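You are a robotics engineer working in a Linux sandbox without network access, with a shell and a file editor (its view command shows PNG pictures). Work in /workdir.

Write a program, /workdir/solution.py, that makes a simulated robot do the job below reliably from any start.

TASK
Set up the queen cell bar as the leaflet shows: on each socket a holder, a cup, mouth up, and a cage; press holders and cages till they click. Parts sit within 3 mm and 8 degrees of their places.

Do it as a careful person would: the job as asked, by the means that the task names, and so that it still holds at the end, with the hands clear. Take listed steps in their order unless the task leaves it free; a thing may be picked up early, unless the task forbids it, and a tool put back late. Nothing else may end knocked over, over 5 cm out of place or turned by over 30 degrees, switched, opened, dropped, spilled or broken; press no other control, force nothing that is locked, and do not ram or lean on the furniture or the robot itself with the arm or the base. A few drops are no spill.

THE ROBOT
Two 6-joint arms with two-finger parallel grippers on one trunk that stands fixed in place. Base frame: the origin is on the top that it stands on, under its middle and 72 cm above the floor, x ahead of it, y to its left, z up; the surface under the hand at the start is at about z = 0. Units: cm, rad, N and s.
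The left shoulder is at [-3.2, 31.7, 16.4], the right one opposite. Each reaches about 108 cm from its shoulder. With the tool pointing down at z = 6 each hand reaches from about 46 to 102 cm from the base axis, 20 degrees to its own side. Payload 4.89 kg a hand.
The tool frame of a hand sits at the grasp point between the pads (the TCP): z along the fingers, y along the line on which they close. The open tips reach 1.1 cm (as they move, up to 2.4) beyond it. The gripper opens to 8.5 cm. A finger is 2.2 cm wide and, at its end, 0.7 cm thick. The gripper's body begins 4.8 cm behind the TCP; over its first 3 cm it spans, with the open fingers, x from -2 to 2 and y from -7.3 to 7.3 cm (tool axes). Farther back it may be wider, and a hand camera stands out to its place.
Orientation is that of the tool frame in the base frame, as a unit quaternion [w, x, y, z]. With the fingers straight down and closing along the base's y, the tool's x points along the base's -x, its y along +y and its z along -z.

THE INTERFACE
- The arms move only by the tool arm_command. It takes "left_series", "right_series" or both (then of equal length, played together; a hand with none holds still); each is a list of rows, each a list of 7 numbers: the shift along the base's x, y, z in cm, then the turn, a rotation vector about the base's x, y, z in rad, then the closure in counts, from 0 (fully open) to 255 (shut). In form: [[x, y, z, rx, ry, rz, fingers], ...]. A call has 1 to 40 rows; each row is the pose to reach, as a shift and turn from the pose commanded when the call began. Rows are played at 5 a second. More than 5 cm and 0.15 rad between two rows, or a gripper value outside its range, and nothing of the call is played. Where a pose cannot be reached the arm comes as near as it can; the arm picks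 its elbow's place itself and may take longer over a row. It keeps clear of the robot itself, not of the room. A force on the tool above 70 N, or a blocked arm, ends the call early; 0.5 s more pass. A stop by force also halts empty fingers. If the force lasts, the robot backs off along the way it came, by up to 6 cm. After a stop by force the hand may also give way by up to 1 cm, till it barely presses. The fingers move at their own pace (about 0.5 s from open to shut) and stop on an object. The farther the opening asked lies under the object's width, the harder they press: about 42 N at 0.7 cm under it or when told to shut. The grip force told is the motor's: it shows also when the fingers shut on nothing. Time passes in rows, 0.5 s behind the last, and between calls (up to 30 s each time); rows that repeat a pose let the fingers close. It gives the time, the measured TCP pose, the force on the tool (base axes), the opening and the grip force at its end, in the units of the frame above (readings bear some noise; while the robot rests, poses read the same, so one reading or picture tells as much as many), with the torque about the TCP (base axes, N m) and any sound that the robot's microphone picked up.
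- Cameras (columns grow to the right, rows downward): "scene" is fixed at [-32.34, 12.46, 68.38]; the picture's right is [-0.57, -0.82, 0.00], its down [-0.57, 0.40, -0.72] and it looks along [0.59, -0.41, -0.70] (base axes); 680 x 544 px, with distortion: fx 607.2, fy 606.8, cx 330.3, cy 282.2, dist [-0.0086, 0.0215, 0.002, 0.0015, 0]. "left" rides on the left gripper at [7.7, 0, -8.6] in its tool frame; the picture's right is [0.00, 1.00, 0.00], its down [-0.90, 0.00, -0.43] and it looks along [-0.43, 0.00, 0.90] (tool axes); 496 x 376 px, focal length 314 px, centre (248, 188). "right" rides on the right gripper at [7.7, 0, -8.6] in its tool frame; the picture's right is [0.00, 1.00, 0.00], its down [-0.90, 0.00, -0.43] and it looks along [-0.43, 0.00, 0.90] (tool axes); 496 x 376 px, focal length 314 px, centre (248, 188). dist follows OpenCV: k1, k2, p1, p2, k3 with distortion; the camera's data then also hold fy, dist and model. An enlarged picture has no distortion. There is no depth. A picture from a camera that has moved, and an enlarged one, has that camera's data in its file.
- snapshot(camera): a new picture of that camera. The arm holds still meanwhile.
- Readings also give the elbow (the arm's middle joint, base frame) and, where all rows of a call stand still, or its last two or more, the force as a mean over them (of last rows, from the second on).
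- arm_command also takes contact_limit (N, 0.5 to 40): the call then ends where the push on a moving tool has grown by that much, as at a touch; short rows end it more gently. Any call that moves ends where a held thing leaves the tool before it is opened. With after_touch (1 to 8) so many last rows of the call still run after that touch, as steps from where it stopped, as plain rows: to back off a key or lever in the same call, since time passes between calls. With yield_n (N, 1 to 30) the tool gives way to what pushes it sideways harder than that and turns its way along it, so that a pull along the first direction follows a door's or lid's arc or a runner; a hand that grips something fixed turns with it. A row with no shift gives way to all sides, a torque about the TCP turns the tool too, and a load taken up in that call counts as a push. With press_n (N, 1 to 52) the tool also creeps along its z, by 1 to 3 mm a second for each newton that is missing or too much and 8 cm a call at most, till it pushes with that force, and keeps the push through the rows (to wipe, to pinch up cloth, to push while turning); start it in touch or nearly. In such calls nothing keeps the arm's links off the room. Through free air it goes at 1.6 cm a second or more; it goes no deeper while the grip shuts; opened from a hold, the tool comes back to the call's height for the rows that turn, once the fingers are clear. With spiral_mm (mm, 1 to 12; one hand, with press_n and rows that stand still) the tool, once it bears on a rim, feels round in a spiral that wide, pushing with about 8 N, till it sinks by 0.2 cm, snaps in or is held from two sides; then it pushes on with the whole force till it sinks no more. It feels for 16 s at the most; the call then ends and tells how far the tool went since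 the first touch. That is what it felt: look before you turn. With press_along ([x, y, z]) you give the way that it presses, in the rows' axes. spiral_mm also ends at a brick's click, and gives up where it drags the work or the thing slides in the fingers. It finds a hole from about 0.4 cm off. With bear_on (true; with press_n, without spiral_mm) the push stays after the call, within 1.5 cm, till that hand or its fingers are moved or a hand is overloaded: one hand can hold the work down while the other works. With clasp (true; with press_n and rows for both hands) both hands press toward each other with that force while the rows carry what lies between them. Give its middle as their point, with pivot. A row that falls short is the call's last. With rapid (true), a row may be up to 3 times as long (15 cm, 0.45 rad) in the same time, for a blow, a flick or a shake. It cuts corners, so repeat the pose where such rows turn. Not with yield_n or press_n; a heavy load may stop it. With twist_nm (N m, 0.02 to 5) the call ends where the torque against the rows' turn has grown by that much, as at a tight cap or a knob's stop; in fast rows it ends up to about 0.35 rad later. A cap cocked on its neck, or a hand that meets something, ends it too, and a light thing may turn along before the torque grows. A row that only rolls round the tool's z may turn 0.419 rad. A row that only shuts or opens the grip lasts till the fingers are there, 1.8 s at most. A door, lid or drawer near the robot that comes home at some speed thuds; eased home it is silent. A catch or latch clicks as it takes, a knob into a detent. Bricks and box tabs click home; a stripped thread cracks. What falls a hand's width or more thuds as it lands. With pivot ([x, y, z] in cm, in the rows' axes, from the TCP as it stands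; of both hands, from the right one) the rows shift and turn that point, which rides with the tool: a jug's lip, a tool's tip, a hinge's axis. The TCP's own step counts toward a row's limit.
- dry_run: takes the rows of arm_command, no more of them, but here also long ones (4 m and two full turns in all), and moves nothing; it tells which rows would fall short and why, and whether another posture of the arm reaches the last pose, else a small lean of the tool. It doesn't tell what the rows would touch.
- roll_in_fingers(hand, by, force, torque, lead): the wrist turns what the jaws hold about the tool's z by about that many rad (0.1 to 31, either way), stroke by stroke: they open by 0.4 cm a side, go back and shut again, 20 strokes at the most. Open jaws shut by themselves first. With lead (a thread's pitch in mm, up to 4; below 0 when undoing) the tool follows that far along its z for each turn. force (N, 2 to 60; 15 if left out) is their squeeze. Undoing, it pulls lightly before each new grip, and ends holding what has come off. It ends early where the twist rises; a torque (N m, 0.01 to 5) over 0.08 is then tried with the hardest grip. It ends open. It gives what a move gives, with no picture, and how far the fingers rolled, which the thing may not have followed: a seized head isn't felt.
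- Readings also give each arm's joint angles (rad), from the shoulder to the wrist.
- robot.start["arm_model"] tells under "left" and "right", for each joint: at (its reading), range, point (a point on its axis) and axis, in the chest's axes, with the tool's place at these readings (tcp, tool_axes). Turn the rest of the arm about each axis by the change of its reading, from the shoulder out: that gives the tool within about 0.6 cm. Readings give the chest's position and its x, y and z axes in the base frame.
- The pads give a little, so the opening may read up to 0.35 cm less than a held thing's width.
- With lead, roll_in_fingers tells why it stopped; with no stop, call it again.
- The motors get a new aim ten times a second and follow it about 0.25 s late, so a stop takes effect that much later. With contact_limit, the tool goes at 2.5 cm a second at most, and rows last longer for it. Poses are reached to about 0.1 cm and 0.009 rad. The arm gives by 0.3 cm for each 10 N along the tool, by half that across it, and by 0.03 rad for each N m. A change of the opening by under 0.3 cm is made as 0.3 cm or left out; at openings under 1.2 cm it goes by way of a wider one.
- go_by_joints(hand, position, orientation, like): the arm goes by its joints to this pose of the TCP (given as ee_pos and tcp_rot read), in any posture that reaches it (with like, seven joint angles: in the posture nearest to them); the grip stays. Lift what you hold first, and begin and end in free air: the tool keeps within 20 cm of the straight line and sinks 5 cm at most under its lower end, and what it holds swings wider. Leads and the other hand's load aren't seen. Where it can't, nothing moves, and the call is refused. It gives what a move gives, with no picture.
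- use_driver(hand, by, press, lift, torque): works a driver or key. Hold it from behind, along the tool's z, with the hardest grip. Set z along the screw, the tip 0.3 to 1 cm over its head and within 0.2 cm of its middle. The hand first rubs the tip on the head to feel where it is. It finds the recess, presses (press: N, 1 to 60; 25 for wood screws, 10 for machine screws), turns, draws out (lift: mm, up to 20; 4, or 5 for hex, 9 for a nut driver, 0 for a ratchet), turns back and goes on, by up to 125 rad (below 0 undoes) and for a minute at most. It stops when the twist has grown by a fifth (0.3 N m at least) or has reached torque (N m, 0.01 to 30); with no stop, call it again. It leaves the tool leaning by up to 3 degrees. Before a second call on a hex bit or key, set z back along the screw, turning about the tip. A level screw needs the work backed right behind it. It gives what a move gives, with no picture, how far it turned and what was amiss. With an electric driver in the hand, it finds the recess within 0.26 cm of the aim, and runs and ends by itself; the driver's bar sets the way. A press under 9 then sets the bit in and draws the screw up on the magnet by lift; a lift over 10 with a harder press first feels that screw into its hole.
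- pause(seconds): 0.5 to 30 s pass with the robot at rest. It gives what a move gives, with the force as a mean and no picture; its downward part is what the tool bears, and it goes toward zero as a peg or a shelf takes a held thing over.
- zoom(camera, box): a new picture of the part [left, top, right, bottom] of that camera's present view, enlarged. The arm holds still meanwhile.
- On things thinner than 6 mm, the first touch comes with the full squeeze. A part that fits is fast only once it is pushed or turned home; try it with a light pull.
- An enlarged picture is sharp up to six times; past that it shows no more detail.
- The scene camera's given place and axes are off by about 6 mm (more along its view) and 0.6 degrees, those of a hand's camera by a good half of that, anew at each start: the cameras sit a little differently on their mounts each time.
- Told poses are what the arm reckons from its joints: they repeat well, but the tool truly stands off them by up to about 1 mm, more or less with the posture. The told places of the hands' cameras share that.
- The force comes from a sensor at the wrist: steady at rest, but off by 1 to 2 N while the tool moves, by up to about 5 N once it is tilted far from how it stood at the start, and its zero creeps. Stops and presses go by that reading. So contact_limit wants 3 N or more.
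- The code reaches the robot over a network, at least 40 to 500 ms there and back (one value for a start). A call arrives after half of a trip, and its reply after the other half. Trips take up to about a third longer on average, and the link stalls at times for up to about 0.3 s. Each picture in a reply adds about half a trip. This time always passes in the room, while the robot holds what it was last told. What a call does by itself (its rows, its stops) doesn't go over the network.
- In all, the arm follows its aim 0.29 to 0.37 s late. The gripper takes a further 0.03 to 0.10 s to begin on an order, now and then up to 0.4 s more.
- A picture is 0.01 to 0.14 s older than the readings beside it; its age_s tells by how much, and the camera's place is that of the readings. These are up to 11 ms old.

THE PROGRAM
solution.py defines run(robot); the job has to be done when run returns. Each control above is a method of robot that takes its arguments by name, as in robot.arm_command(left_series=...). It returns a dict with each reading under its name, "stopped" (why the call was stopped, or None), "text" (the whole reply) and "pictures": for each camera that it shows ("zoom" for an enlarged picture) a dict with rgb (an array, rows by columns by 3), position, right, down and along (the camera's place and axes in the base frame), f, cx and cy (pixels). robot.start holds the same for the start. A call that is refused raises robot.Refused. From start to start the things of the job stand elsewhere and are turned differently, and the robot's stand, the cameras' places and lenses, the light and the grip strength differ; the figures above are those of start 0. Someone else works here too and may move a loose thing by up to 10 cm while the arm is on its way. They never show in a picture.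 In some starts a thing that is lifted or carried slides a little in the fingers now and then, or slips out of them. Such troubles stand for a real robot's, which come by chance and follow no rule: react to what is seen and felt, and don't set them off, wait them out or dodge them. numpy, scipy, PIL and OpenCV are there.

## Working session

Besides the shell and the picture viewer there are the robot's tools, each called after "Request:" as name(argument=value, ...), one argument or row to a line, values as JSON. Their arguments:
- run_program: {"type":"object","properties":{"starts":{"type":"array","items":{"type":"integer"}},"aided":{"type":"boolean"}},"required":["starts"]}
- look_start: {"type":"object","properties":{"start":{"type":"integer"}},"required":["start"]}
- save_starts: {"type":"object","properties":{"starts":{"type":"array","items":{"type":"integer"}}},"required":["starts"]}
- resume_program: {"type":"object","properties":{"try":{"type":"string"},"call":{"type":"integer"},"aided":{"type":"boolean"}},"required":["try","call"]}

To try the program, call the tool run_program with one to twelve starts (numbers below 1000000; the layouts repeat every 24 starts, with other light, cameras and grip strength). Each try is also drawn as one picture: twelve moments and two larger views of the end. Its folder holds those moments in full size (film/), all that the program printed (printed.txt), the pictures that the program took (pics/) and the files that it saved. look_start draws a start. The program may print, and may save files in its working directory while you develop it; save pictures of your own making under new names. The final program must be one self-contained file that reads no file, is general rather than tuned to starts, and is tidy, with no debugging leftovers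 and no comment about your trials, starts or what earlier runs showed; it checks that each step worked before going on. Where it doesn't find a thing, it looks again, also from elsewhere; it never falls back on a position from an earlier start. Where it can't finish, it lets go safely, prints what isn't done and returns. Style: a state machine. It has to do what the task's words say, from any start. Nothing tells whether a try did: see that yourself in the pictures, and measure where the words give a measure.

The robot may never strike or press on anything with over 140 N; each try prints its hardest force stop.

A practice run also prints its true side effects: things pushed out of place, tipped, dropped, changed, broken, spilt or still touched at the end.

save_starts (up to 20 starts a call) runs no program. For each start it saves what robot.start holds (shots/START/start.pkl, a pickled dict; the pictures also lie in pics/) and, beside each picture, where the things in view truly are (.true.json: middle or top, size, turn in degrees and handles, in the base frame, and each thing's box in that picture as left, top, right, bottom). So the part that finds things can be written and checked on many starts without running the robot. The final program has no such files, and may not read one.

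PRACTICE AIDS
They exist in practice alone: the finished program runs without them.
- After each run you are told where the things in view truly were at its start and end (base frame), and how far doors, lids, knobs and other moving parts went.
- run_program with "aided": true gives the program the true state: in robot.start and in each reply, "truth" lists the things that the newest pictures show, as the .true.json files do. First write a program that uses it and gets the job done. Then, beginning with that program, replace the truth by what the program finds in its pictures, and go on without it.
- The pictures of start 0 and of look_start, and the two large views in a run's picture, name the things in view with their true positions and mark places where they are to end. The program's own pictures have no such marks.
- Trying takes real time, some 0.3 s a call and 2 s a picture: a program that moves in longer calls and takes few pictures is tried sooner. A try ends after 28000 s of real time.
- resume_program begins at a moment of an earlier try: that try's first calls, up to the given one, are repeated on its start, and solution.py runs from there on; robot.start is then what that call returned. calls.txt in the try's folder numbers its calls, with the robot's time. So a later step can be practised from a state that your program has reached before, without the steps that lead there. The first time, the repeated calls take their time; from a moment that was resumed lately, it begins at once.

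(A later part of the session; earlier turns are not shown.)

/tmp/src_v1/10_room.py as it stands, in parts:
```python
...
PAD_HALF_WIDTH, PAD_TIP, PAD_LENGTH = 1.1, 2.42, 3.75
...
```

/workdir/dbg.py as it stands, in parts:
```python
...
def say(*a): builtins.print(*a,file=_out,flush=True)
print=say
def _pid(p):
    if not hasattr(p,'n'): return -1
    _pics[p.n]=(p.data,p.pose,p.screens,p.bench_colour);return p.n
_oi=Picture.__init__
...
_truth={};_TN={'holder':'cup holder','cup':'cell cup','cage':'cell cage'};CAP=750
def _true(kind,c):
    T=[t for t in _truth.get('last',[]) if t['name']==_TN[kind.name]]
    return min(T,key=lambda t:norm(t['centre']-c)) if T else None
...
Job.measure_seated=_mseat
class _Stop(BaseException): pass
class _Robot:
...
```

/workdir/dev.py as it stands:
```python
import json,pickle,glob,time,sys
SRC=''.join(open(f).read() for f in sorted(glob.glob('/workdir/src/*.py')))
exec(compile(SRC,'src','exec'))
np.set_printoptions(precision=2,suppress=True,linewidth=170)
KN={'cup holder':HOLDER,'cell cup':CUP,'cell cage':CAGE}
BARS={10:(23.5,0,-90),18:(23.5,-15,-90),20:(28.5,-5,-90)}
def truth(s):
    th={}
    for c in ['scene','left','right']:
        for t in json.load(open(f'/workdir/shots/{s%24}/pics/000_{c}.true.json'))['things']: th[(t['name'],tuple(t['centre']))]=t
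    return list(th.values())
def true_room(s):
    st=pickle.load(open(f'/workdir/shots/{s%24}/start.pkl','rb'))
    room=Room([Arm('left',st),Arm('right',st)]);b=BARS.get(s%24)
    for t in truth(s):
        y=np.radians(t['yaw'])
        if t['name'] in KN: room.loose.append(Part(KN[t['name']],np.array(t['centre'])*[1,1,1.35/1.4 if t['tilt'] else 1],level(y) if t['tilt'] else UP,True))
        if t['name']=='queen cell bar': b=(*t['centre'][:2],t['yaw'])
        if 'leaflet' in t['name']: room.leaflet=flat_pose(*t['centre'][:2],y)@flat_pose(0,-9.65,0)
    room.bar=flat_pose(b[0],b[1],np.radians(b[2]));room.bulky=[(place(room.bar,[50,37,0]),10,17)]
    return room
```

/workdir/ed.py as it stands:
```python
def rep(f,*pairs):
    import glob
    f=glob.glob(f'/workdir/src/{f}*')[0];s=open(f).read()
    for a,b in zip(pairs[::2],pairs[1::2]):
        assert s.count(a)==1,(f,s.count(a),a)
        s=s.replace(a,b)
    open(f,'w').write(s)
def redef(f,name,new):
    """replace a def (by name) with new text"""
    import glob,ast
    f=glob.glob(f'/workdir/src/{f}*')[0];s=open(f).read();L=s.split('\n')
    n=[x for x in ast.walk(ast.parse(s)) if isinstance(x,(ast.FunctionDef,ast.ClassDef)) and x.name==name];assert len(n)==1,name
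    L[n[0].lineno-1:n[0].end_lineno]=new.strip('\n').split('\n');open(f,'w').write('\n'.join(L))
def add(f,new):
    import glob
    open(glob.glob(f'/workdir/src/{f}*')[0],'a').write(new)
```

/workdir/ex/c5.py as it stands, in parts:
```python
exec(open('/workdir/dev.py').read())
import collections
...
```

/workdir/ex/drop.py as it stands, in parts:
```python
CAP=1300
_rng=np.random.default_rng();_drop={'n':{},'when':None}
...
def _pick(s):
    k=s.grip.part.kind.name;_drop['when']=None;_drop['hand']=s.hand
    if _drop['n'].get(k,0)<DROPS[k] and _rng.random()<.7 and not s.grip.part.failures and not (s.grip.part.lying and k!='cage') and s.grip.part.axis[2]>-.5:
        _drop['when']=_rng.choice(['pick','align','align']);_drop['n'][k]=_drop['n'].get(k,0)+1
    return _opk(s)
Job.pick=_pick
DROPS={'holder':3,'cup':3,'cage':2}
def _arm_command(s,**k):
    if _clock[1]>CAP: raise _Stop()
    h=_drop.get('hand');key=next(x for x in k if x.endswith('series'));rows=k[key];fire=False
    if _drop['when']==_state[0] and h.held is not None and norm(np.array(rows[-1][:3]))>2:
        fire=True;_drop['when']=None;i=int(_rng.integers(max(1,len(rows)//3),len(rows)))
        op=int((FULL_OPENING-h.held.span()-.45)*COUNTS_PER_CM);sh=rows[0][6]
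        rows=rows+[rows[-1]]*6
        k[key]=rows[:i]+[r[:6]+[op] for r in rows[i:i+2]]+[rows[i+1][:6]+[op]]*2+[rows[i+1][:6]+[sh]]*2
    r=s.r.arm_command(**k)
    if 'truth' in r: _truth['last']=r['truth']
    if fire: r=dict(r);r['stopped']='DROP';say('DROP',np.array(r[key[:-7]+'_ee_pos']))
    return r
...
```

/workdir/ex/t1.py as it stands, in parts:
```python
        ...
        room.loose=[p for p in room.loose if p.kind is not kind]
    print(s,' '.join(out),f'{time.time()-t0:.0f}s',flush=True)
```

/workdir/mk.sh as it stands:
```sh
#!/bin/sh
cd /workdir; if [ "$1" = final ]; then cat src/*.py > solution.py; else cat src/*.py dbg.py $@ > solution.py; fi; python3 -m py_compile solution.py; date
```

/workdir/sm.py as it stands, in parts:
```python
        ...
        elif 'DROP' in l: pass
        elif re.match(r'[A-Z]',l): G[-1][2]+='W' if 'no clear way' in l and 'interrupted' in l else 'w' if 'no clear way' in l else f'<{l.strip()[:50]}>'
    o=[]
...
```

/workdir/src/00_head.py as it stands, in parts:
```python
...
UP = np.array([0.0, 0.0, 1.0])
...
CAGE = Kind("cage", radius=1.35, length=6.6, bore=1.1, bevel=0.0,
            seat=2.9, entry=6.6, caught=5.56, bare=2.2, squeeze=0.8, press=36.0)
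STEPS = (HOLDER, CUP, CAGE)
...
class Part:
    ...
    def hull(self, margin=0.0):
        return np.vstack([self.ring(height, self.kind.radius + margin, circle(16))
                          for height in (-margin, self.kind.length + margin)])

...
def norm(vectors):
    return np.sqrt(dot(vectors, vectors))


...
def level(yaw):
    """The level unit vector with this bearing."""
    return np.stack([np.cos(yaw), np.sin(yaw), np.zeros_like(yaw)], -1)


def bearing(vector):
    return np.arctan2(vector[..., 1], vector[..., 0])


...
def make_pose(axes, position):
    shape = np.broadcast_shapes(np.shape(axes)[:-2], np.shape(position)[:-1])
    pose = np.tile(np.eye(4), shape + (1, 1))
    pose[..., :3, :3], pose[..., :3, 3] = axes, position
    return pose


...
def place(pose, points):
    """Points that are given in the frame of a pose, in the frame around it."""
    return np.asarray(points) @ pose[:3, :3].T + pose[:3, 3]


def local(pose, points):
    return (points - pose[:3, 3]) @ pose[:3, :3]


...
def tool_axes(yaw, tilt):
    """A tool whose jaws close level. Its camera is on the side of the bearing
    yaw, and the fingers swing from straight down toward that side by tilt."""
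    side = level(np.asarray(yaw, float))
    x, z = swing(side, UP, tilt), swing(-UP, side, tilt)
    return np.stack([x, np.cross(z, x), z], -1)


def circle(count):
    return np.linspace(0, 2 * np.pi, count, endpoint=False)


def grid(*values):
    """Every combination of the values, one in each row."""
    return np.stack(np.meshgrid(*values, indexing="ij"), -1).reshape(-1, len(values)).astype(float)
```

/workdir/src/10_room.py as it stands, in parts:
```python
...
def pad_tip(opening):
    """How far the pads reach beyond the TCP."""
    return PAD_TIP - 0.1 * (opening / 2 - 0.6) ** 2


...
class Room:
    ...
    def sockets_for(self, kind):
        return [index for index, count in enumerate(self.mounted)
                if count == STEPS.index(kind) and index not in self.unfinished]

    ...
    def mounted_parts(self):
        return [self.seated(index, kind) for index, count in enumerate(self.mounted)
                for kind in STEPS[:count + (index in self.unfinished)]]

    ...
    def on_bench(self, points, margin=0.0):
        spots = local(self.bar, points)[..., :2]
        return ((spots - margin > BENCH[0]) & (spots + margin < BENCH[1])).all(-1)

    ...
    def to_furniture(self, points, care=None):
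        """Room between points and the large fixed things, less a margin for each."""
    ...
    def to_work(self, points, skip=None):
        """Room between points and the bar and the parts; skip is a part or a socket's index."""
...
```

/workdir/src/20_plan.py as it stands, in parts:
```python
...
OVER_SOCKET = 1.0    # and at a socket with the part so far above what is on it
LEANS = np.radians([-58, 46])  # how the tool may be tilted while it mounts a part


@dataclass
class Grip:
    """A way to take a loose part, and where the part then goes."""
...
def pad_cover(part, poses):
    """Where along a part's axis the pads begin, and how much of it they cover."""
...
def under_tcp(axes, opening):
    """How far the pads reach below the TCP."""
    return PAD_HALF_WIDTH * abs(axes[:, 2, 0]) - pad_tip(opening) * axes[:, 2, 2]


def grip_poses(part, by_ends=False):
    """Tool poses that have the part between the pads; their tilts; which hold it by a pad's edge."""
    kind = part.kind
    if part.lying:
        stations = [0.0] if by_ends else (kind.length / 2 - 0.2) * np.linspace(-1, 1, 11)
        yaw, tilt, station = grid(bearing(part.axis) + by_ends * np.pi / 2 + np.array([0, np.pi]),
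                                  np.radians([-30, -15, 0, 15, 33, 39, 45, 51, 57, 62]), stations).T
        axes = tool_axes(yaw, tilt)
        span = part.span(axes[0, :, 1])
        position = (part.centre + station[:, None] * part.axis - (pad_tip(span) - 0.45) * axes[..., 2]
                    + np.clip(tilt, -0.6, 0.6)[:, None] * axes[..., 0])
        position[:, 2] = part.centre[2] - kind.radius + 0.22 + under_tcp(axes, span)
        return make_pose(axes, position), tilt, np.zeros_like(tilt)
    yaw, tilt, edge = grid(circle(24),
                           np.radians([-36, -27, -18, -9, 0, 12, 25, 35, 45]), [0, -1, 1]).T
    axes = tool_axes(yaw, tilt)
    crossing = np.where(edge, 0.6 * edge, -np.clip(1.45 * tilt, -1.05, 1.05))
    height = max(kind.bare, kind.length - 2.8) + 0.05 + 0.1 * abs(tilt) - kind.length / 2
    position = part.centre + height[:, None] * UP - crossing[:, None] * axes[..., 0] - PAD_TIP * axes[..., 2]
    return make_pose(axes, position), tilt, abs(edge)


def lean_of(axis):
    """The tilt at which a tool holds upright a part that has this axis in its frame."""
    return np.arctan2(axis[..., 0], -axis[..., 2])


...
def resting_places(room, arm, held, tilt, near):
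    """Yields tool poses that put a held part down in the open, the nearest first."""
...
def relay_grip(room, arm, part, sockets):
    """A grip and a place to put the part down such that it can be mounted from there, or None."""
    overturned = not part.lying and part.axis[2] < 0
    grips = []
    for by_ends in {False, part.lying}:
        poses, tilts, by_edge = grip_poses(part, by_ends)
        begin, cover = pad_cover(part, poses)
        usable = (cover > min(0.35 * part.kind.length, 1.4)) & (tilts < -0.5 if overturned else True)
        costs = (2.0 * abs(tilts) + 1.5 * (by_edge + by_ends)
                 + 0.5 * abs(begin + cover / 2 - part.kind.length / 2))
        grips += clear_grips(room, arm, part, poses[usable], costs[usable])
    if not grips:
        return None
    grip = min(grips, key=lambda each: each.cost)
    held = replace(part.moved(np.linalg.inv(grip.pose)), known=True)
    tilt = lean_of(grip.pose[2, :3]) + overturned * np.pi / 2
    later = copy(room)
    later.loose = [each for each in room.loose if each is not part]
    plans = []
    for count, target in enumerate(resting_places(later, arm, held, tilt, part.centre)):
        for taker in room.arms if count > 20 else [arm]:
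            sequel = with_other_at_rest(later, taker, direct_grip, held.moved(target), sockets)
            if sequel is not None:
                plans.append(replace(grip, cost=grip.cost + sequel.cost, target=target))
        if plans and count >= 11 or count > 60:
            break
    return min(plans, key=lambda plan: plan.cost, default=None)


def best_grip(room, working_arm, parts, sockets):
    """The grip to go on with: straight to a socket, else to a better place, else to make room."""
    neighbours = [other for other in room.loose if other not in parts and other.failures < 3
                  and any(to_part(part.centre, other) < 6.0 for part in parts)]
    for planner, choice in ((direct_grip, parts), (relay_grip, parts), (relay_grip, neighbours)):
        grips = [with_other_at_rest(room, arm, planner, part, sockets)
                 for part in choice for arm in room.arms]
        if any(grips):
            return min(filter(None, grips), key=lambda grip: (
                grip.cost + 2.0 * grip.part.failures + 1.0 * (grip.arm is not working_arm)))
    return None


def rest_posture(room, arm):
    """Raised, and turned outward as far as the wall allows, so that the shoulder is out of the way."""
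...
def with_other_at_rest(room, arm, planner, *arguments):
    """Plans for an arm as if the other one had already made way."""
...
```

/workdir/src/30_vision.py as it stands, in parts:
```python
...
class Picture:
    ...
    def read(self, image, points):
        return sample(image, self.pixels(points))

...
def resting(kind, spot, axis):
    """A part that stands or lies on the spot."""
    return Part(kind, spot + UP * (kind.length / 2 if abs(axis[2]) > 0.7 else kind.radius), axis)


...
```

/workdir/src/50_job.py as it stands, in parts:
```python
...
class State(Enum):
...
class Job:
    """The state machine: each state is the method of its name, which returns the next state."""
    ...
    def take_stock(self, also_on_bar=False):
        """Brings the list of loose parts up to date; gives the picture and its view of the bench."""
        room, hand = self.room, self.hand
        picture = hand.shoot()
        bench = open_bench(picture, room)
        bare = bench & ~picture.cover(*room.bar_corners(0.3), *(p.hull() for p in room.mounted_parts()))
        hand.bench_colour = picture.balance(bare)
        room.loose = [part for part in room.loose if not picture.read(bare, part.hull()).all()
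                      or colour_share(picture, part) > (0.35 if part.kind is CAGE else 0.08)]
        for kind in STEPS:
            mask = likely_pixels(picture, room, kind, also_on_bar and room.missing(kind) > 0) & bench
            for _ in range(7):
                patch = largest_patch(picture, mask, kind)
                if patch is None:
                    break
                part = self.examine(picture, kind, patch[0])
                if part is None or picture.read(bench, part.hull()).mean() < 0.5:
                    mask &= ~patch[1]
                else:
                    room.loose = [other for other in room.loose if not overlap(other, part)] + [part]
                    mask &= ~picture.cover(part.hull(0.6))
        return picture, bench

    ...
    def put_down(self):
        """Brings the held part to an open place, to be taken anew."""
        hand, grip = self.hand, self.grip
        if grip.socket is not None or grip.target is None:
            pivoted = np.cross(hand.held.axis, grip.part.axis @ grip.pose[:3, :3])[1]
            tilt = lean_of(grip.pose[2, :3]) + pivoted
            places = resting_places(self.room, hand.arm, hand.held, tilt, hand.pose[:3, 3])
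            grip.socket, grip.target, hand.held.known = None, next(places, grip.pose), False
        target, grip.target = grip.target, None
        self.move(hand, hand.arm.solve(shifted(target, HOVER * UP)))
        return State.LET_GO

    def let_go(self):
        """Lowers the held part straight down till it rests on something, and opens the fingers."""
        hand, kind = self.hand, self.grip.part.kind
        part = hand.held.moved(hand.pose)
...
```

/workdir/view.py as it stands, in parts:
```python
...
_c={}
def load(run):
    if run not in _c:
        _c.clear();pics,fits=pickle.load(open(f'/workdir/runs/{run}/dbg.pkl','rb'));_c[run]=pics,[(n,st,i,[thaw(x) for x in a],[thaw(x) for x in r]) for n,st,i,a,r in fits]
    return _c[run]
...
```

View /workdir/v/a.png

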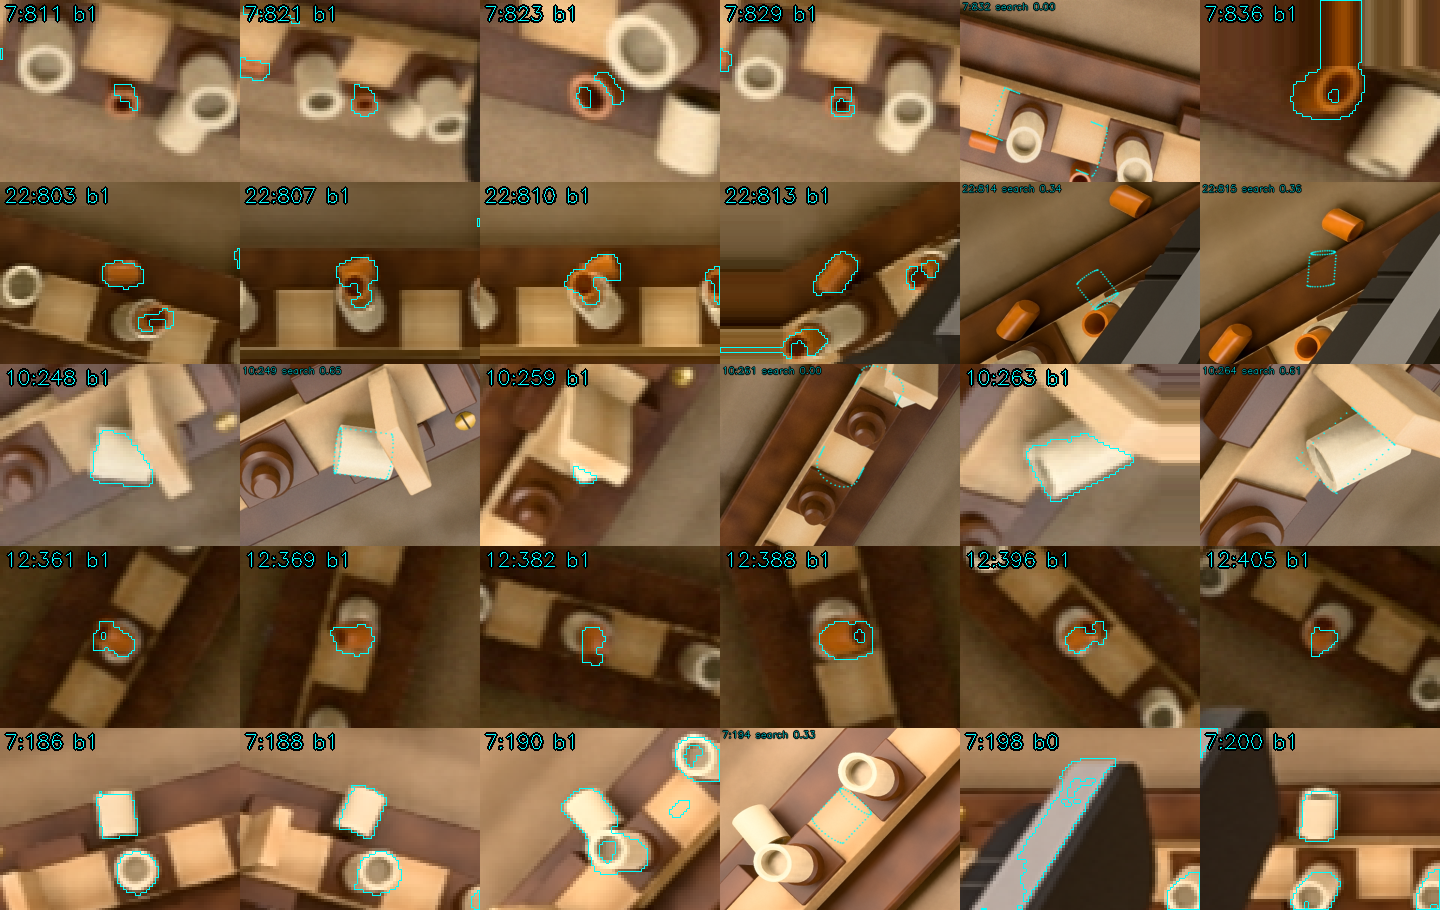

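```bash
cd /workdir && export OMP_NUM_THREADS=1; python3 - <<'E'
from ed import *
rep('50','''        for kind in STEPS:
            mask = likely''','''        for kind in reversed(STEPS):
            mask = likely''')
redef('20','grip_poses','''
def grip_poses(part, turn=0.0):
    """Tool poses that have the part between the pads; their tilts; which hold it by a pad's edge.

    For a lying part, turn is the angle between its axis and the pads' faces.
    """
    kind = part.kind
    if part.lying:
        heading = bearing(part.axis) + turn
        span = part.span(level(heading + np.pi / 2))
        stations = (kind.length / 2 - 0.2 if span < kind.length else 0.8) * np.linspace(-1, 1, 11)
        yaw, tilt, station = grid([heading, heading + np.pi], LYING_TILTS, stations).T
        axes = tool_axes(yaw, tilt)
        position = (part.centre + station[:, None] * level(heading)
                    - (pad_tip(span) - 0.45) * axes[..., 2]
                    + np.clip(tilt, -0.6, 0.6)[:, None] * axes[..., 0])
        position[:, 2] = part.centre[2] - kind.radius + 0.22 + under_tcp(axes, span)
        return make_pose(axes, position), tilt, abs(station) / stations[-1] * bool(turn)
    yaw, tilt, edge = grid(circle(24), STANDING_TILTS, [0, -1, 1]).T
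    axes = tool_axes(yaw, tilt)
    crossing = np.where(edge, 0.6 * edge, -np.clip(1.45 * tilt, -1.05, 1.05))
    height = max(kind.bare, kind.length - 2.8) + 0.05 + 0.1 * abs(tilt) - kind.length / 2
    position = (part.centre + height[:, None] * UP
                - crossing[:, None] * axes[..., 0] - PAD_TIP * axes[..., 2])
    return make_pose(axes, position), tilt, abs(edge)
''')
rep('20','''    for by_ends in {False, part.lying}:
        poses, tilts, by_edge = grip_poses(part, by_ends)
        begin, cover = pad_cover(part, poses)
        usable = (cover > min(0.35 * part.kind.length, 1.4)) & (tilts < -0.5 if overturned else True)
        costs = (2.0 * abs(tilts) + 1.5 * (by_edge + by_ends)
                 + 0.5 * abs(begin + cover / 2 - part.kind.length / 2))
''','''    skews = (0.0, -0.4, 0.4) if room.care < 1 and part.kind is not CAGE else (0.0,)
    for by_ends, skew in grid((0, 1), skews) if part.lying else [(0, 0)]:
        poses, tilts, by_edge = grip_poses(part, by_ends * np.pi / 2 + skew)
        begin, cover = pad_cover(part, poses)
        usable = cover > min(0.35 * part.kind.length, 1.4)
        costs = (2.0 * abs(tilts) + 1.5 * (by_edge + by_ends) + 5.0 * abs(skew)
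                 + 0.5 * abs(begin + cover / 2 - part.kind.length / 2)
                 + 6.0 * overturned * (tilts > STEEP))
''',
'''    tilt = lean_of(grip.pose[2, :3]) + overturned * np.pi / 2
    later = copy(room)
    later.loose = [each for each in room.loose if each is not part]
    plans = []
    for count, target in enumerate(resting_places(later, arm, held, tilt, part.centre)):
''','''    tilt = lean_of(grip.pose[2, :3])
    later = copy(room)
    later.loose, later.care = [each for each in room.loose if each is not part], 1.0
    if overturned and tilt > STEEP:
        target = next(resting_places(later, arm, held, tilt, part.centre), None)
        return None if target is None else replace(grip, target=target)
    plans = []
    places = resting_places(later, arm, held, tilt + overturned * np.pi / 2, part.centre)
    for count, target in enumerate(places):
''',
'''    for planner, choice in ((direct_grip, parts), (relay_grip, parts), (relay_grip, neighbours)):
        grips = [with_other_at_rest(room, arm, planner, part, sockets)
''','''    tight = copy(room)
    tight.care = LEAST_CARE
    for where, planner, choice in ((room, direct_grip, parts), (room, relay_grip, parts),
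                                   (room, relay_grip, neighbours), (tight, relay_grip, parts)):
        grips = [with_other_at_rest(where, arm, planner, part, sockets)
''',
'''it mounts a part
''','''it mounts a part
LYING_TILTS = np.radians([-30, -15, 0, 15, 33, 39, 45, 51, 57, 62])  # ... and while it takes one
STANDING_TILTS = np.radians([-36, -27, -18, -9, 0, 12, 25, 35, 45])
STEEP = np.radians(-30)  # a standing part that is taken with this tilt can be laid down
''')
E
cat > ex/m1.py <<'E'
exec(open('/workdir/dev.py').read())
rng=np.random.default_rng(int(sys.argv[1]));O={}
for where in sys.argv[3:]:
  for t in range(int(sys.argv[2])):
    s=int(rng.integers(24));room=true_room(s);kind=STEPS[rng.integers(3 if where in('base','trunk','leaf','open','side') else 2)];ki=STEPS.index(kind)
    room.mounted=[ki+int(rng.random()<.5) for _ in range(4)];room.mounted[rng.integers(4)]=ki;room.loose=[p for p in room.loose if STEPS.index(p.kind)>ki]
    for a in room.arms: a.joints=rest_posture(room,a)
    while 1:
        ax=[UP,-UP,*[level(rng.uniform(0,6.3))]*3][rng.integers(5)];sg=rng.choice([-1,1])
        spot={'ledge':lambda:place(room.bar,[rng.uniform(-16,16),sg*rng.uniform(2,3.9),1.2]),'top':lambda:place(room.bar,[rng.uniform(-13,13),rng.uniform(-1.2,1.2),2.6]),
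          'side':lambda:place(room.bar,[rng.uniform(-17,17),sg*rng.uniform(4.5,4.3+kind.length/2+kind.radius),0]),
          'open':lambda:place(room.bar,[rng.uniform(-45,45),rng.uniform(-25,25),0]),
          'base':lambda:room.arms[rng.integers(2)].base*(1,1,0)+level(rng.uniform(-1.5,1.5))*rng.uniform(8,8.3+kind.length/2),
          'trunk':lambda:level(rng.uniform(-1.5,1.5))*rng.uniform(5.5,6+kind.length/2),
          'leaf':lambda:place(room.leaflet,[rng.uniform(-20,20),-rng.uniform(.6,.8+kind.length/2),0])}[where]()
        p=resting(kind,spot,ax);p.known=True;H=p.hull(-.03);room.care=1e-6
        H=np.vstack([H,(H[:16]+H[16:])/2]);H[:,2]=np.maximum(H[:,2],spot[2]+.3)
        ok=room.to_work(H).min()>0 and room.to_furniture(H).min()>0 and room.on_bench(spot,2);room.care=1.
        if ok: break
    room.loose.append(p);t0=time.time();n=0
    while n<3:
        g=best_grip(room,room.arms[0],[p],room.sockets_for(kind))
        if g is None or g.part is p: break
        room.loose.remove(g.part);n+=1
    r='none' if g is None else 'direct' if g.socket is not None else 'relay'
    O.setdefault(where,[]).append(r+'+'*n)
    if g is None: print(where,s,kind.name,local(room.bar,p.centre),p.axis@room.bar[:3,:3],p.centre[:2],room.mounted,f'{time.time()-t0:.0f}s')
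  from collections import Counter;print(where,dict(Counter(O[where])),flush=True)
E
(timeout 550 python3 ex/m1.py 0 24 ledge top side > /tmp/a.txt &  timeout 550 python3 ex/m1.py 1 16 open base trunk leaf > /tmp/b.txt; wait); cat /tmp/a.txt /tmp/b.txt | sed -E 's/ +/ /g'
```

```text
ledge {'relay': 17, 'direct': 7}
top {'relay': 18, 'direct': 5, 'relay+': 1}
side {'relay': 18, 'relay+': 1, 'direct': 5}
open {'direct': 11, 'relay': 5}
base 12 cage [-63.09 40.31 3.3 ] [ 0. 0. -1.] [11.09 50.82] [3, 3, 2, 2] 1s
base 3 holder [-55.68 38.14 1. ] [0. 0. 1.] [14.8 44.04] [0, 1, 1, 0] 1s
base 4 cage [-53.55 36.78 3.3 ] [ 0. 0. -1.] [15.35 41.57] [2, 2, 3, 2] 1s
base 11 cup [ 1.3 -21.1 0.6] [ 0.93 -0.37 0. ] [ 13.2 -38.14] [1, 2, 1, 2] 1s
base {'none': 4, 'direct': 1, 'relay': 10, 'relay+': 1}
trunk {'relay': 13, 'direct': 3}
leaf {'relay': 13, 'direct': 3}
```

```bash
cd /workdir && python3 - <<'E'
from ed import *
rep('20','+ 6.0 * overturned','+ 15.0 * overturned')
s=open('dbg.py').read()
s=s.replace("_pics[p.n]=(p.data,","_pics[p.n]=({k:v for k,v in p.data.items() if k!='rgb'},")
s=s.replace("class _Stop(",'''_ts=Job.take_stock
def _tst(s,*a,**k):
    T=[];o=s.hand.shoot
    def sh(*a):
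        p=o(*a)
        if not T: T.append(_truth.get('last',[]))
        return p
    s.hand.shoot=sh
    try: r=_ts(s,*a,**k)
    finally: del s.hand.shoot
    for t in T[0]:
        if t['name'] in _TN.values() and s.lost and _state[0]=='search' and not any(_TN[p.kind.name]==t['name'] and norm(p.centre-t['centre'])<.8 for p in s.room.loose+s.room.mounted_parts()): say(f'    p{r[0].n} missed',t['name'],t['centre'],t['tilt'],local(s.room.bar,np.array(t['centre'])),k)
    return r
Job.take_stock=_tst
_ex=Job.examine
def _exa(s,*a):
    p=_ex(s,*a)
    if p and 'last' in _truth:
        t=_true(p.kind,p.centre)
        if not t or norm(t['centre']-p.centre)>.6 or p.lying!=(45<t['tilt']<135): say('PHANTOM',_clock[1],p.kind.name,p.centre,t and (t['centre'],t['tilt']))
    return p
Job.examine=_exa
class _Stop(''')
open('dbg.py','w').write(s)
s=open('view.py').read()
s=s.replace("def load(run):",'''class _D(dict):
    def __missing__(s,k): return cv2.imread(glob.glob(s['glob'])[0])[...,::-1].copy()
def load(run):''').replace("_c[run]=pics,[","pics={i:(_D(v[0],glob=f'/workdir/runs/{run}/pics/{i:03d}_*.png'),*v[1:]) for i,v in pics.items()};_c[run]=pics,[")
open('view.py','w').write(s)
s=open('ex/drop.py').read()
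s=s.replace("CAP=1300","CAP=1000").replace("{'holder':3,'cup':3,'cage':2}","{'holder':2,'cup':2,'cage':2}").replace("['pick','align','align']","['pick','align']")
s=s.replace("i=int(_rng.integers(max(1,len(rows)//3),len(rows)))","i=int(_rng.integers(1,max(len(rows)-4,4)))")
s+='''_se=Job.search
def _search(s):
    if s.sweeps and s.search_from is _drop.get('from'): return State.CHOOSE
    _drop['from']=s.search_from;r=_se(s);s.sweeps=3*bool(s.sweeps);return r
Job.search=_search
_sw=Job.sweep
Job.sweep=lambda s,spots,reach:_sw(s,spots,min(reach,30) if s.sweeps else reach)
'''
open('ex/drop.py','w').write(s)
s=open('sm.py').read()
s=s.replace("else f'<{l.strip()[:50]}>'","else 'f' if 'given up: the arm fell' in l else '$' if 'held thing left' in l else f'<{l.strip()[:22 if l[0]==\"P\" else 50]}>'")
open('sm.py','w').write(s)
E
./mk.sh ex/drop.py; ls runs/015_start4/pics | head -3; rm -f runs/01[0123]_*/dbg.pkl
```

```text
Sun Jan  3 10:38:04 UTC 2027
000_left.json
000_left.png
000_right.json
```

Request:
run_program(
  starts=[4,7,10,11,12,21,22,23],
  aided=true,
)

```text
start 4: the program ran to its end; ended at 1064 s after 602 calls; force stops 0; side effects: none; picture: runs/016_start4/film.png
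truly, at the start (base frame, cm): cell cup middle [42.0, -9.7, 0.8], turned 179.0 degrees; cell cup middle [33.0, -1.8, 0.8], turned -154.0 degrees; cell cup middle [26.6, -11.6, 0.8], turned 8.0 degrees; cup holder middle [36.6, -18.9, 1.0], turned -9.0 degrees; cell cage middle [45.7, -39.9, 1.4], turned 21.0 degrees; cup holder middle [17.2, -4.2, 1.0], turned 169.0 degrees; cell cage middle [37.1, -51.0, 1.4], turned 151.0 degrees; cup holder middle [11.3, -25.9, 1.0], turned -62.0 degrees; cell cage middle [41.5, -21.6, 1.4], turned -127.0 degrees; cell cage middle [18.9, -31.3, 1.4], turned -149.0 degrees; cell bar leaflet middle [52.4, -0.9, 13.3], turned -42.0 degrees; queen cell bar middle [27.2, -22.3, 4.2], turned -45.0 degrees
truly, at the end (base frame, cm): cell cup middle [29.4, -24.3, 5.8], turned 179.0 degrees; cell cup middle [33.6, -28.6, 5.8], turned -11.0 degrees; cell cup middle [20.9, -15.9, 5.8], turned 8.0 degrees; cup holder middle [25.1, -20.1, 4.7], turned -72.0 degrees; cell cage middle [29.4, -24.3, 6.2], turned 45.0 degrees; cup holder middle [33.6, -28.6, 4.7], turned -32.0 degrees; cell cage middle [25.1, -20.1, 6.2], turned 34.0 degrees; cup holder middle [20.9, -15.9, 4.7], turned -46.0 degrees; cell cage middle [33.6, -28.6, 6.2], turned 27.0 degrees; cup holder middle [29.4, -24.3, 4.7], turned -101.0 degrees; cell cage middle [20.9, -15.9, 6.2], turned -162.0 degrees

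start 7: the program ran to its end; ended at 1167 s after 721 calls; force stops 2, the hardest at 73 N; side effects: qb cage2 on the floor; picture: runs/016_start7/film.png
truly, at the start (base frame, cm): cell cup middle [38.1, 7.5, 0.8], turned 178.0 degrees; cell cup middle [25.5, 35.9, 0.8], turned 158.0 degrees; cell cup middle [35.0, 29.3, 0.8], turned 16.0 degrees; cell cup middle [37.7, -9.2, 0.8], turned 93.0 degrees; cup holder middle [10.2, -1.8, 1.0], turned 30.0 degrees; cell cage middle [38.9, -16.1, 1.4], turned -39.0 degrees; cup holder middle [18.3, 15.0, 1.0], turned 94.0 degrees; cell cage middle [12.7, -9.5, 1.4], turned 28.0 degrees; cup holder middle [3.7, 14.8, 1.0], turned -44.0 degrees; cell cage middle [17.4, 7.1, 1.4], turned -60.0 degrees; cup holder middle [42.1, 20.1, 1.0], turned -59.0 degrees; cell cage middle [21.6, -22.3, 1.4], turned 40.0 degrees; cell bar leaflet middle [60.7, -3.9, 13.3], turned -100.0 degrees; queen cell bar middle [28.5, 0.0, 4.2], turned -90.0 degrees
truly, at the end (base frame, cm): cell cup middle [28.5, -9.0, 5.8], turned -119.0 degrees; cell cup middle [28.5, -3.0, 5.8], turned 8.0 degrees; cell cup middle [34.1, 7.0, 0.8], turned 64.0 degrees; cell cup middle [46.6, -4.4, 0.8], turned 134.0 degrees; cup holder middle [28.5, -9.0, 4.7], turned 30.0 degrees; cell cage middle [28.5, 9.0, 6.2], turned 165.0 degrees; cup holder middle [28.5, 3.0, 4.8], turned 35.0 degrees; cell cage middle [28.5, -3.0, 6.2], turned -175.0 degrees; cup holder middle [28.5, -3.0, 4.7], turned -133.0 degrees; cell cage middle [-32.1, 18.6, -70.6], turned -74.0 degrees; cell cage middle [28.5, -9.0, 6.2], turned 169.0 degrees

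start 10: the program ran to its end; ended at 1836 s after 977 calls; force stops 0; side effects: none; picture: runs/016_start10/film.png
truly, at the start (base frame, cm): cell cup middle [32.4, 15.7, 0.8], turned -60.0 degrees; cell cup middle [10.1, 3.4, 0.8], turned -25.0 degrees; cell cup middle [17.6, -1.6, 0.8], turned -145.0 degrees; cell cup middle [15.4, 22.2, 0.8], turned 19.0 degrees; cup holder middle [3.1, 19.0, 1.0], turned 115.0 degrees; cell cage middle [29.7, -17.8, 1.4], turned -75.0 degrees; cup holder middle [25.2, 23.9, 1.0], turned 65.0 degrees; cell cage middle [39.1, -13.4, 1.4], turned 60.0 degrees; cell cage middle [22.8, -34.1, 1.4], turned -164.0 degrees; cup holder middle [30.2, 27.9, 1.0], turned 141.0 degrees; cell cage middle [33.1, -30.4, 1.4], turned -43.0 degrees; cell bar leaflet middle [61.1, -12.3, 13.3], turned -92.0 degrees
truly, at the end (base frame, cm): cell cup middle [23.5, -3.0, 5.9], turned -64.0 degrees; cell cup middle [23.6, -9.0, 5.8], turned 150.0 degrees; cup holder middle [23.5, -9.0, 4.7], turned 161.0 degrees; cell cage middle [23.5, 3.0, 6.2], turned 120.0 degrees; cell cage middle [23.5, -3.0, 6.2], turned -62.0 degrees; cup holder middle [23.5, -3.0, 4.8], turned -8.0 degrees; cell cage middle [23.5, 9.0, 6.2], turned -167.0 degrees; cell cage middle [23.5, -9.0, 6.2], turned -98.0 degrees

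start 11: the program ran to its end; ended at 1141 s after 741 calls; force stops 0; side effects: none; picture: runs/016_start11/film.png
truly, at the start (base frame, cm): cell cup middle [7.1, -4.2, 0.8], turned 177.0 degrees; cell cup middle [18.7, -26.7, 0.8], turned 104.0 degrees; cell cup middle [40.7, -19.9, 0.8], turned 30.0 degrees; cell cup middle [29.9, -12.5, 0.8], turned 92.0 degrees; cup holder middle [23.9, -4.3, 1.0], turned -141.0 degrees; cell cage middle [49.2, -40.4, 1.4], turned 50.0 degrees; cup holder middle [8.0, -15.3, 1.0], turned 73.0 degrees; cell cage middle [44.6, -22.2, 1.4], turned 50.0 degrees; cell cage middle [40.8, -61.3, 1.4], turned 173.0 degrees; cup holder middle [31.0, -5.5, 1.0], turned 103.0 degrees; cell cage middle [30.9, -56.4, 1.4], turned -160.0 degrees; cell bar leaflet middle [51.1, -2.2, 13.3], turned -45.0 degrees; queen cell bar middle [27.2, -22.3, 4.2], turned -45.0 degrees
truly, at the end (base frame, cm): cell cup middle [25.2, -20.2, 5.8], turned -92.0 degrees; cell cup middle [29.4, -24.4, 5.8], turned 134.0 degrees; cell cup middle [20.9, -15.9, 5.8], turned 90.0 degrees; cell cup middle [14.2, -41.7, 0.6], turned 5.0 degrees; cup holder middle [29.4, -24.4, 4.7], turned -80.0 degrees; cell cage middle [29.4, -24.4, 6.2], turned 37.0 degrees; cup holder middle [33.7, -28.6, 4.7], turned 140.0 degrees; cell cage middle [25.2, -20.2, 6.2], turned 63.0 degrees; cup holder middle [25.2, -20.2, 4.7], turned -101.0 degrees; cell cage middle [20.9, -15.9, 6.2], turned 49.0 degrees; cup holder middle [20.9, -15.9, 4.7], turned 88.0 degrees; cell cage middle [30.9, -56.4, 1.4], turned -160.0 degrees

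start 12: the program ran to its end; ended at 1069 s after 758 calls; force stops 0; side effects: qb cage3 on the floor; picture: runs/016_start12/film.png
truly, at the start (base frame, cm): cell cup middle [19.5, 1.4, 0.8], turned 147.0 degrees; cell cup middle [13.6, -25.7, 0.8], turned 91.0 degrees; cell cup middle [8.1, -15.4, 0.8], turned 64.0 degrees; cup holder middle [31.9, -11.8, 1.0], turned 177.0 degrees; cell cage middle [39.8, -56.7, 1.4], turned 3.0 degrees; cup holder middle [24.7, -31.2, 1.0], turned -67.0 degrees; cell cage middle [44.8, -24.1, 1.4], turned -48.0 degrees; cup holder middle [2.5, -19.2, 1.0], turned 67.0 degrees; cell cage middle [40.2, -25.9, 1.4], turned -65.0 degrees; cup holder middle [-7.6, -8.4, 1.0], turned -79.0 degrees; cell cage middle [29.6, -35.8, 1.4], turned -80.0 degrees; cell bar leaflet middle [46.2, 2.3, 13.3], turned -62.0 degrees; queen cell bar middle [27.2, -22.3, 4.2], turned -45.0 degrees
truly, at the end (base frame, cm): cell cup middle [29.4, -24.3, 5.8], turned -76.0 degrees; cell cup middle [33.6, -28.6, 5.8], turned 80.0 degrees; cell cup middle [25.1, -20.1, 5.8], turned 34.0 degrees; cup holder middle [33.6, -28.6, 4.7], turned -101.0 degrees; cell cage middle [20.9, -15.8, 6.2], turned 37.0 degrees; cell cage middle [33.6, -28.6, 6.2], turned 45.0 degrees; cup holder middle [29.3, -24.3, 4.7], turned -169.0 degrees; cell cage middle [29.3, -24.3, 6.2], turned 35.0 degrees; cup holder middle [25.1, -20.1, 4.7], turned -108.0 degrees

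start 21: the program ran to its end; ended at 1354 s after 1001 calls; force stops 0; side effects: none; picture: runs/016_start21/film.png
truly, at the start (base frame, cm): cell cup middle [38.2, -21.5, 0.8], turned -61.0 degrees; cell cup middle [12.9, -18.8, 0.8], turned -77.0 degrees; cell cup middle [20.9, -0.9, 0.8], turned 2.0 degrees; cell cup middle [12.0, -28.7, 0.8], turned 163.0 degrees; cell cage middle [62.6, -32.1, 1.4], turned -175.0 degrees; cup holder middle [6.9, -6.6, 1.0], turned 75.0 degrees; cell cage middle [20.1, -29.9, 1.4], turned 153.0 degrees; cup holder middle [25.5, -10.1, 1.0], turned 101.0 degrees; cell cage middle [35.1, -42.1, 1.4], turned -123.0 degrees; cup holder middle [30.7, -5.0, 1.0], turned -160.0 degrees; cell cage middle [48.2, -22.7, 1.4], turned -90.0 degrees; cell bar leaflet middle [40.5, 7.9, 13.3], turned -41.0 degrees; small straw skep middle [88.7, -31.5, 8.2], turned -45.0 degrees; queen cell bar middle [27.2, -22.3, 4.2], turned -45.0 degrees
truly, at the end (base frame, cm): cell cup middle [38.2, -21.5, 0.8], turned -61.0 degrees; cell cup middle [12.9, -18.8, 0.8], turned -77.0 degrees; cell cup middle [20.9, -0.9, 0.8], turned 2.0 degrees; cell cup middle [12.0, -28.7, 0.8], turned 163.0 degrees; cup holder middle [-2.4, -16.4, 0.9], turned -93.0 degrees; cell cage middle [62.6, -32.1, 1.4], turned -175.0 degrees; cup holder middle [25.1, -20.1, 4.7], turned 121.0 degrees; cell cage middle [20.1, -29.9, 1.4], turned 153.0 degrees; cup holder middle [32.0, -16.9, 0.9], turned 79.0 degrees; cell cage middle [35.1, -42.1, 1.4], turned -123.0 degrees; cup holder middle [20.3, -16.0, 5.0], turned -130.0 degrees; cell cage middle [48.2, -22.7, 1.4], turned -90.0 degrees; queen cell bar middle [27.2, -22.2, 4.2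], turned -45.0 degrees; cell bar leaflet middle [40.5, 7.9, 13.3], turned -41.0 degrees

start 22: the program ran to its end; ended at 873 s after 498 calls; force stops 0; side effects: none; picture: runs/016_start22/film.png
truly, at the start (base frame, cm): cell cup middle [36.4, -13.5, 0.8], turned 115.0 degrees; cell cup middle [25.7, -3.4, 0.8], turned -52.0 degrees; cell cup middle [10.3, -27.3, 0.8], turned 169.0 degrees; cup holder middle [18.3, -39.1, 1.0], turned 37.0 degrees; cell cage middle [54.4, -34.0, 1.4], turned -28.0 degrees; cup holder middle [14.0, -28.5, 1.0], turned -136.0 degrees; cell cage middle [55.0, -44.0, 1.4], turned -117.0 degrees; cup holder middle [24.6, -29.0, 1.0], turned -75.0 degrees; cell cage middle [29.5, -41.1, 1.4], turned -129.0 degrees; cup holder middle [31.2, -13.1, 1.0], turned 134.0 degrees; cell cage middle [17.1, -32.9, 1.4], turned -112.0 degrees; cell bar leaflet middle [44.0, -1.6, 13.3], turned -41.0 degrees; queen cell bar middle [27.2, -22.3, 4.2], turned -45.0 degrees
truly, at the end (base frame, cm): cell cup middle [29.4, -24.5, 5.8], turned -104.0 degrees; cell cup middle [20.9, -16.0, 5.8], turned 55.0 degrees; cell cup middle [25.1, -20.2, 5.9], turned -51.0 degrees; cell cup middle [33.6, -28.7, 5.8], turned -76.0 degrees; cup holder middle [33.6, -28.7, 4.7], turned 93.0 degrees; cell cage middle [33.6, -28.7, 6.2], turned -157.0 degrees; cup holder middle [25.1, -20.2, 4.8], turned -106.0 degrees; cell cage middle [20.9, -16.0, 6.2], turned 69.0 degrees; cup holder middle [20.9, -16.0, 4.7], turned -76.0 degrees; cell cage middle [25.1, -20.2, 6.2], turned 56.0 degrees; cup holder middle [29.3, -24.5, 4.7], turned 152.0 degrees; cell cage middle [29.3, -24.5, 6.2], turned -154.0 degrees

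start 23: the program ran to its end; ended at 1590 s after 1001 calls; force stops 0; side effects: none; picture: runs/016_start23/film.png
truly, at the start (base frame, cm): cell cup middle [3.9, -17.2, 0.8], turned -137.0 degrees; cell cup middle [17.6, 8.8, 0.8], turned -153.0 degrees; cell cup middle [22.5, -3.3, 0.8], turned 124.0 degrees; cell cup middle [8.5, -20.0, 0.8], turned -114.0 degrees; cell cage middle [42.6, -28.1, 1.4], turned -44.0 degrees; cup holder middle [9.4, 0.7, 1.0], turned 8.0 degrees; cell cage middle [39.5, -43.1, 1.4], turned 145.0 degrees; cup holder middle [-2.1, 14.6, 1.0], turned -116.0 degrees; cell cage middle [26.5, -46.3, 1.4], turned 124.0 degrees; cup holder middle [-2.8, 8.1, 1.0], turned 112.0 degrees; cell cage middle [17.0, -33.2, 1.4], turned -71.0 degrees; cell bar leaflet middle [41.2, 4.7, 13.3], turned -47.0 degrees; small straw skep middle [81.7, -24.4, 8.2], turned -45.0 degrees; queen cell bar middle [20.2, -15.2, 4.2], turned -45.0 degrees
truly, at the end (base frame, cm): cell cup middle [3.9, -17.2, 0.8], turned -137.0 degrees; cell cup middle [17.6, 8.8, 0.8], turned -153.0 degrees; cell cup middle [22.5, -3.3, 0.8], turned 124.0 degrees; cell cup middle [8.5, -20.0, 0.8], turned -114.0 degrees; cup holder middle [35.0, -34.4, 0.9], turned -88.0 degrees; cell cage middle [42.6, -28.1, 1.4], turned -44.0 degrees; cup holder middle [-7.0, -17.4, 0.9], turned 60.0 degrees; cell cage middle [39.5, -43.1, 1.4], turned 145.0 degrees; cup holder middle [22.3, -17.4, 4.7], turned -123.0 degrees; cell cage middle [26.5, -46.3, 1.4], turned 124.0 degrees; cup holder middle [26.5, -21.6, 4.7], turned 58.0 degrees; queen cell bar middle [20.2, -15.3, 4.2], turned -45.0 degrees
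```

```bash
cd /workdir; python3 sm.py 016
```

```text
016_start4 S30 H [H#71l(17,-4)p*!S4??] [H#88l(37,-19)pa*!rvS7???] [H#118r(-10,-11)pa$!S5?] [H#137r(34,-11)S8?] H H~ H H~ [H#238r(16,0)pa$!S6?] H~ HRS c [c#322r(26,6)pa*!S5] c c [c#374r(30,3)] c~ [c#391l(27,-5)S?] cRS???? G [G#452l(41,-22)p*!S7?] G~ G G~ G G~ [G#547r(44,-22)paiaiDL?] GRSF ++++ real 1588 cpu 123 t1056 #601
016_start7 S26 H [H#67l(18,15)pa*!S8] [H#84l(20,13)pa*!S6] H [H#130l(23,10)pairvS14] H [H#200l(28,-0)pairvhvhvhv] [c#276l(38,8)p*!S<PHANTOM 287 cup [38.22>7?] [c#293l(38,-9)p*!S<PHANTOM 305 cup [37.89>9?] c [c#328l(25,36)pS8] c [c#359l(38,-9)pa$!rvS8] [c#385l(44,-7)] c???? [G#414l(13,-9)p*!S6?] [G#431l(17,7)pa*!rvS144] [G#593r(39,-16)pa$!S41?] G G G~ GF +-++ real 1671 cpu 190 t1157 #720
016_start10 S31 H [H#72l(25,24)pa*!S14] [H#95l(3,19)p*!S3?] H [H#142r(15,34)pS3] H HRS [c#220r(32,16)pa*!rvS9] [c#247r(15,22)p*!S6?] c c c [c#312l(14,21)paiaDL??] [c#346l(35,0)paiaiDL?] [c#375l(35,0)paiaiDL?] [c#403l(35,0)paiaiDL?] [c#430l(35,0)paiaDLS142???] [G#605r(39,-13)pa*!rvS61?] [G#689r(47,-0)?S7?S14???] G~ c~ [c#755r(39,12)pa$!S13?] cRS [G#807r(30,-18)pa*!S12??] G G~ G G~ G [G#926r(16,-47)pD$!S8?] GRSF ++++ real 2718 cpu 326 t1822 #974
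016_start11 S32 [H#43l(22,-33)pa*!S6?] H [H#96l(8,-15)pa*!S5] H H H~ [H#189l(10,-22)p!S5?] H~ HRS [c#252l(19,-27)p*!S6?] [c#268l(30,-13)p*!S8?] c c c [c#334r(31,-14)<PHANTOM 338 cage [ 26.>pa$!S8?] [c#356r(29,-11)paiaiD$!S4?] [c#390r(23,-35)pD$!S4?S111???S47??] [G#574r(49,-41)p*!S35?] [G#619r(44,-22)p*!S39?] G G G~ GF +++- real 1746 cpu 208 t1134 #740
016_start12 S37 [H#48l(32,-12)p*!S<PHANTOM 67 holder [ 33>10] H [H#100l(33,-13)] [H#107l(2,-19)p*!S<PHANTOM 122 holder [  >4?] H H~ H H~ HRS c c [c#292r(24,-39)p*!S7?] [c#311r(13,-26)pa*!S5??] c c~ cRS???? [G#388r(30,-36)pa*!rvS189] [G#595r(40,-57)p*!S64?] G [G#692r(37,-57)pairvhv] G~ GF +-++ real 1726 cpu 225 t1062 #757
016_start21 S26 [H#37l(25,-10)p*!S10] [H#56l(30,-17)p*!S10???] HS221 [H#350r(-2,-11)paD<PUT_DOWN was interrupt>!DL?] [H#373r(7,-7)pSww96] [H#477l(0,-12)paiaiDL?] [H#503l(3,-21)paD<PUT_DOWN was interrupt>!DL?S<PHANTOM 541 holder [ 2>www79] [H#606l(21,-16)S<PHANTOM 646 holder [ 2>78?Sfff197] H [H#919r(32,-9)paiaiDL?S<CAPPED>]  real 2192 cpu 434 t1293 #951
016_start22 S17 H H [H#88l(31,-13)p*!S9?] [H#109l(18,-39)pa*!S8] [H#126l(24,-38)] H H~ HRS [c#209r(13,-7)p*!S6?] c c [c#262l(10,-27)p*!S4??] c c~ cRS??? [G#336r(55,-44)p*!S7?] [G#353r(55,-34)pa*!S5?] [G#371r(42,-46)pairvhv] G G~ G G~ GRSF ++++ real 1300 cpu 87 t864 #497
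016_start23 S<PHANTOM 29 cage [ 17.3>28 [H#39l(32,-16)p*!S9???] [H#63l(-2,15)pa*!rvhvS193] [H#291l(-3,8)paiaDL?] H [H#346r(9,1)paiaiDL?] [H#380r(-7,-17)paiaiDL?] [H#406r(-7,-17)paiaiDL?] [H#432r(-7,-17)paiaiDL?] [H#458r(-7,-17)pa$!S75?] H~? [H#562r(34,-35)paiaiDL?] [H#589r(35,-35)paiaiDL?] [H#616r(34,-35)paiaiDL?] [H#643r(35,-35)paiaiDL?] [H#671r(34,-35)paiaiDL] H~ [H#709r(-11,-12)paiaiDL?] [H#742r(-2,-21)paiaiDL?] [H#769r(-2,-21)paiaiDL?] [H#796r(-2,-21)paiaiDL?] [H#823r(-2,-21)pa$!S84???] H~??? H~?? H~ [H#966l(24,-36)paiaiDL?] [H#996l(-7,-17)p<CAPPED>]  real 2636 cpu 289 t1585 #1000
```

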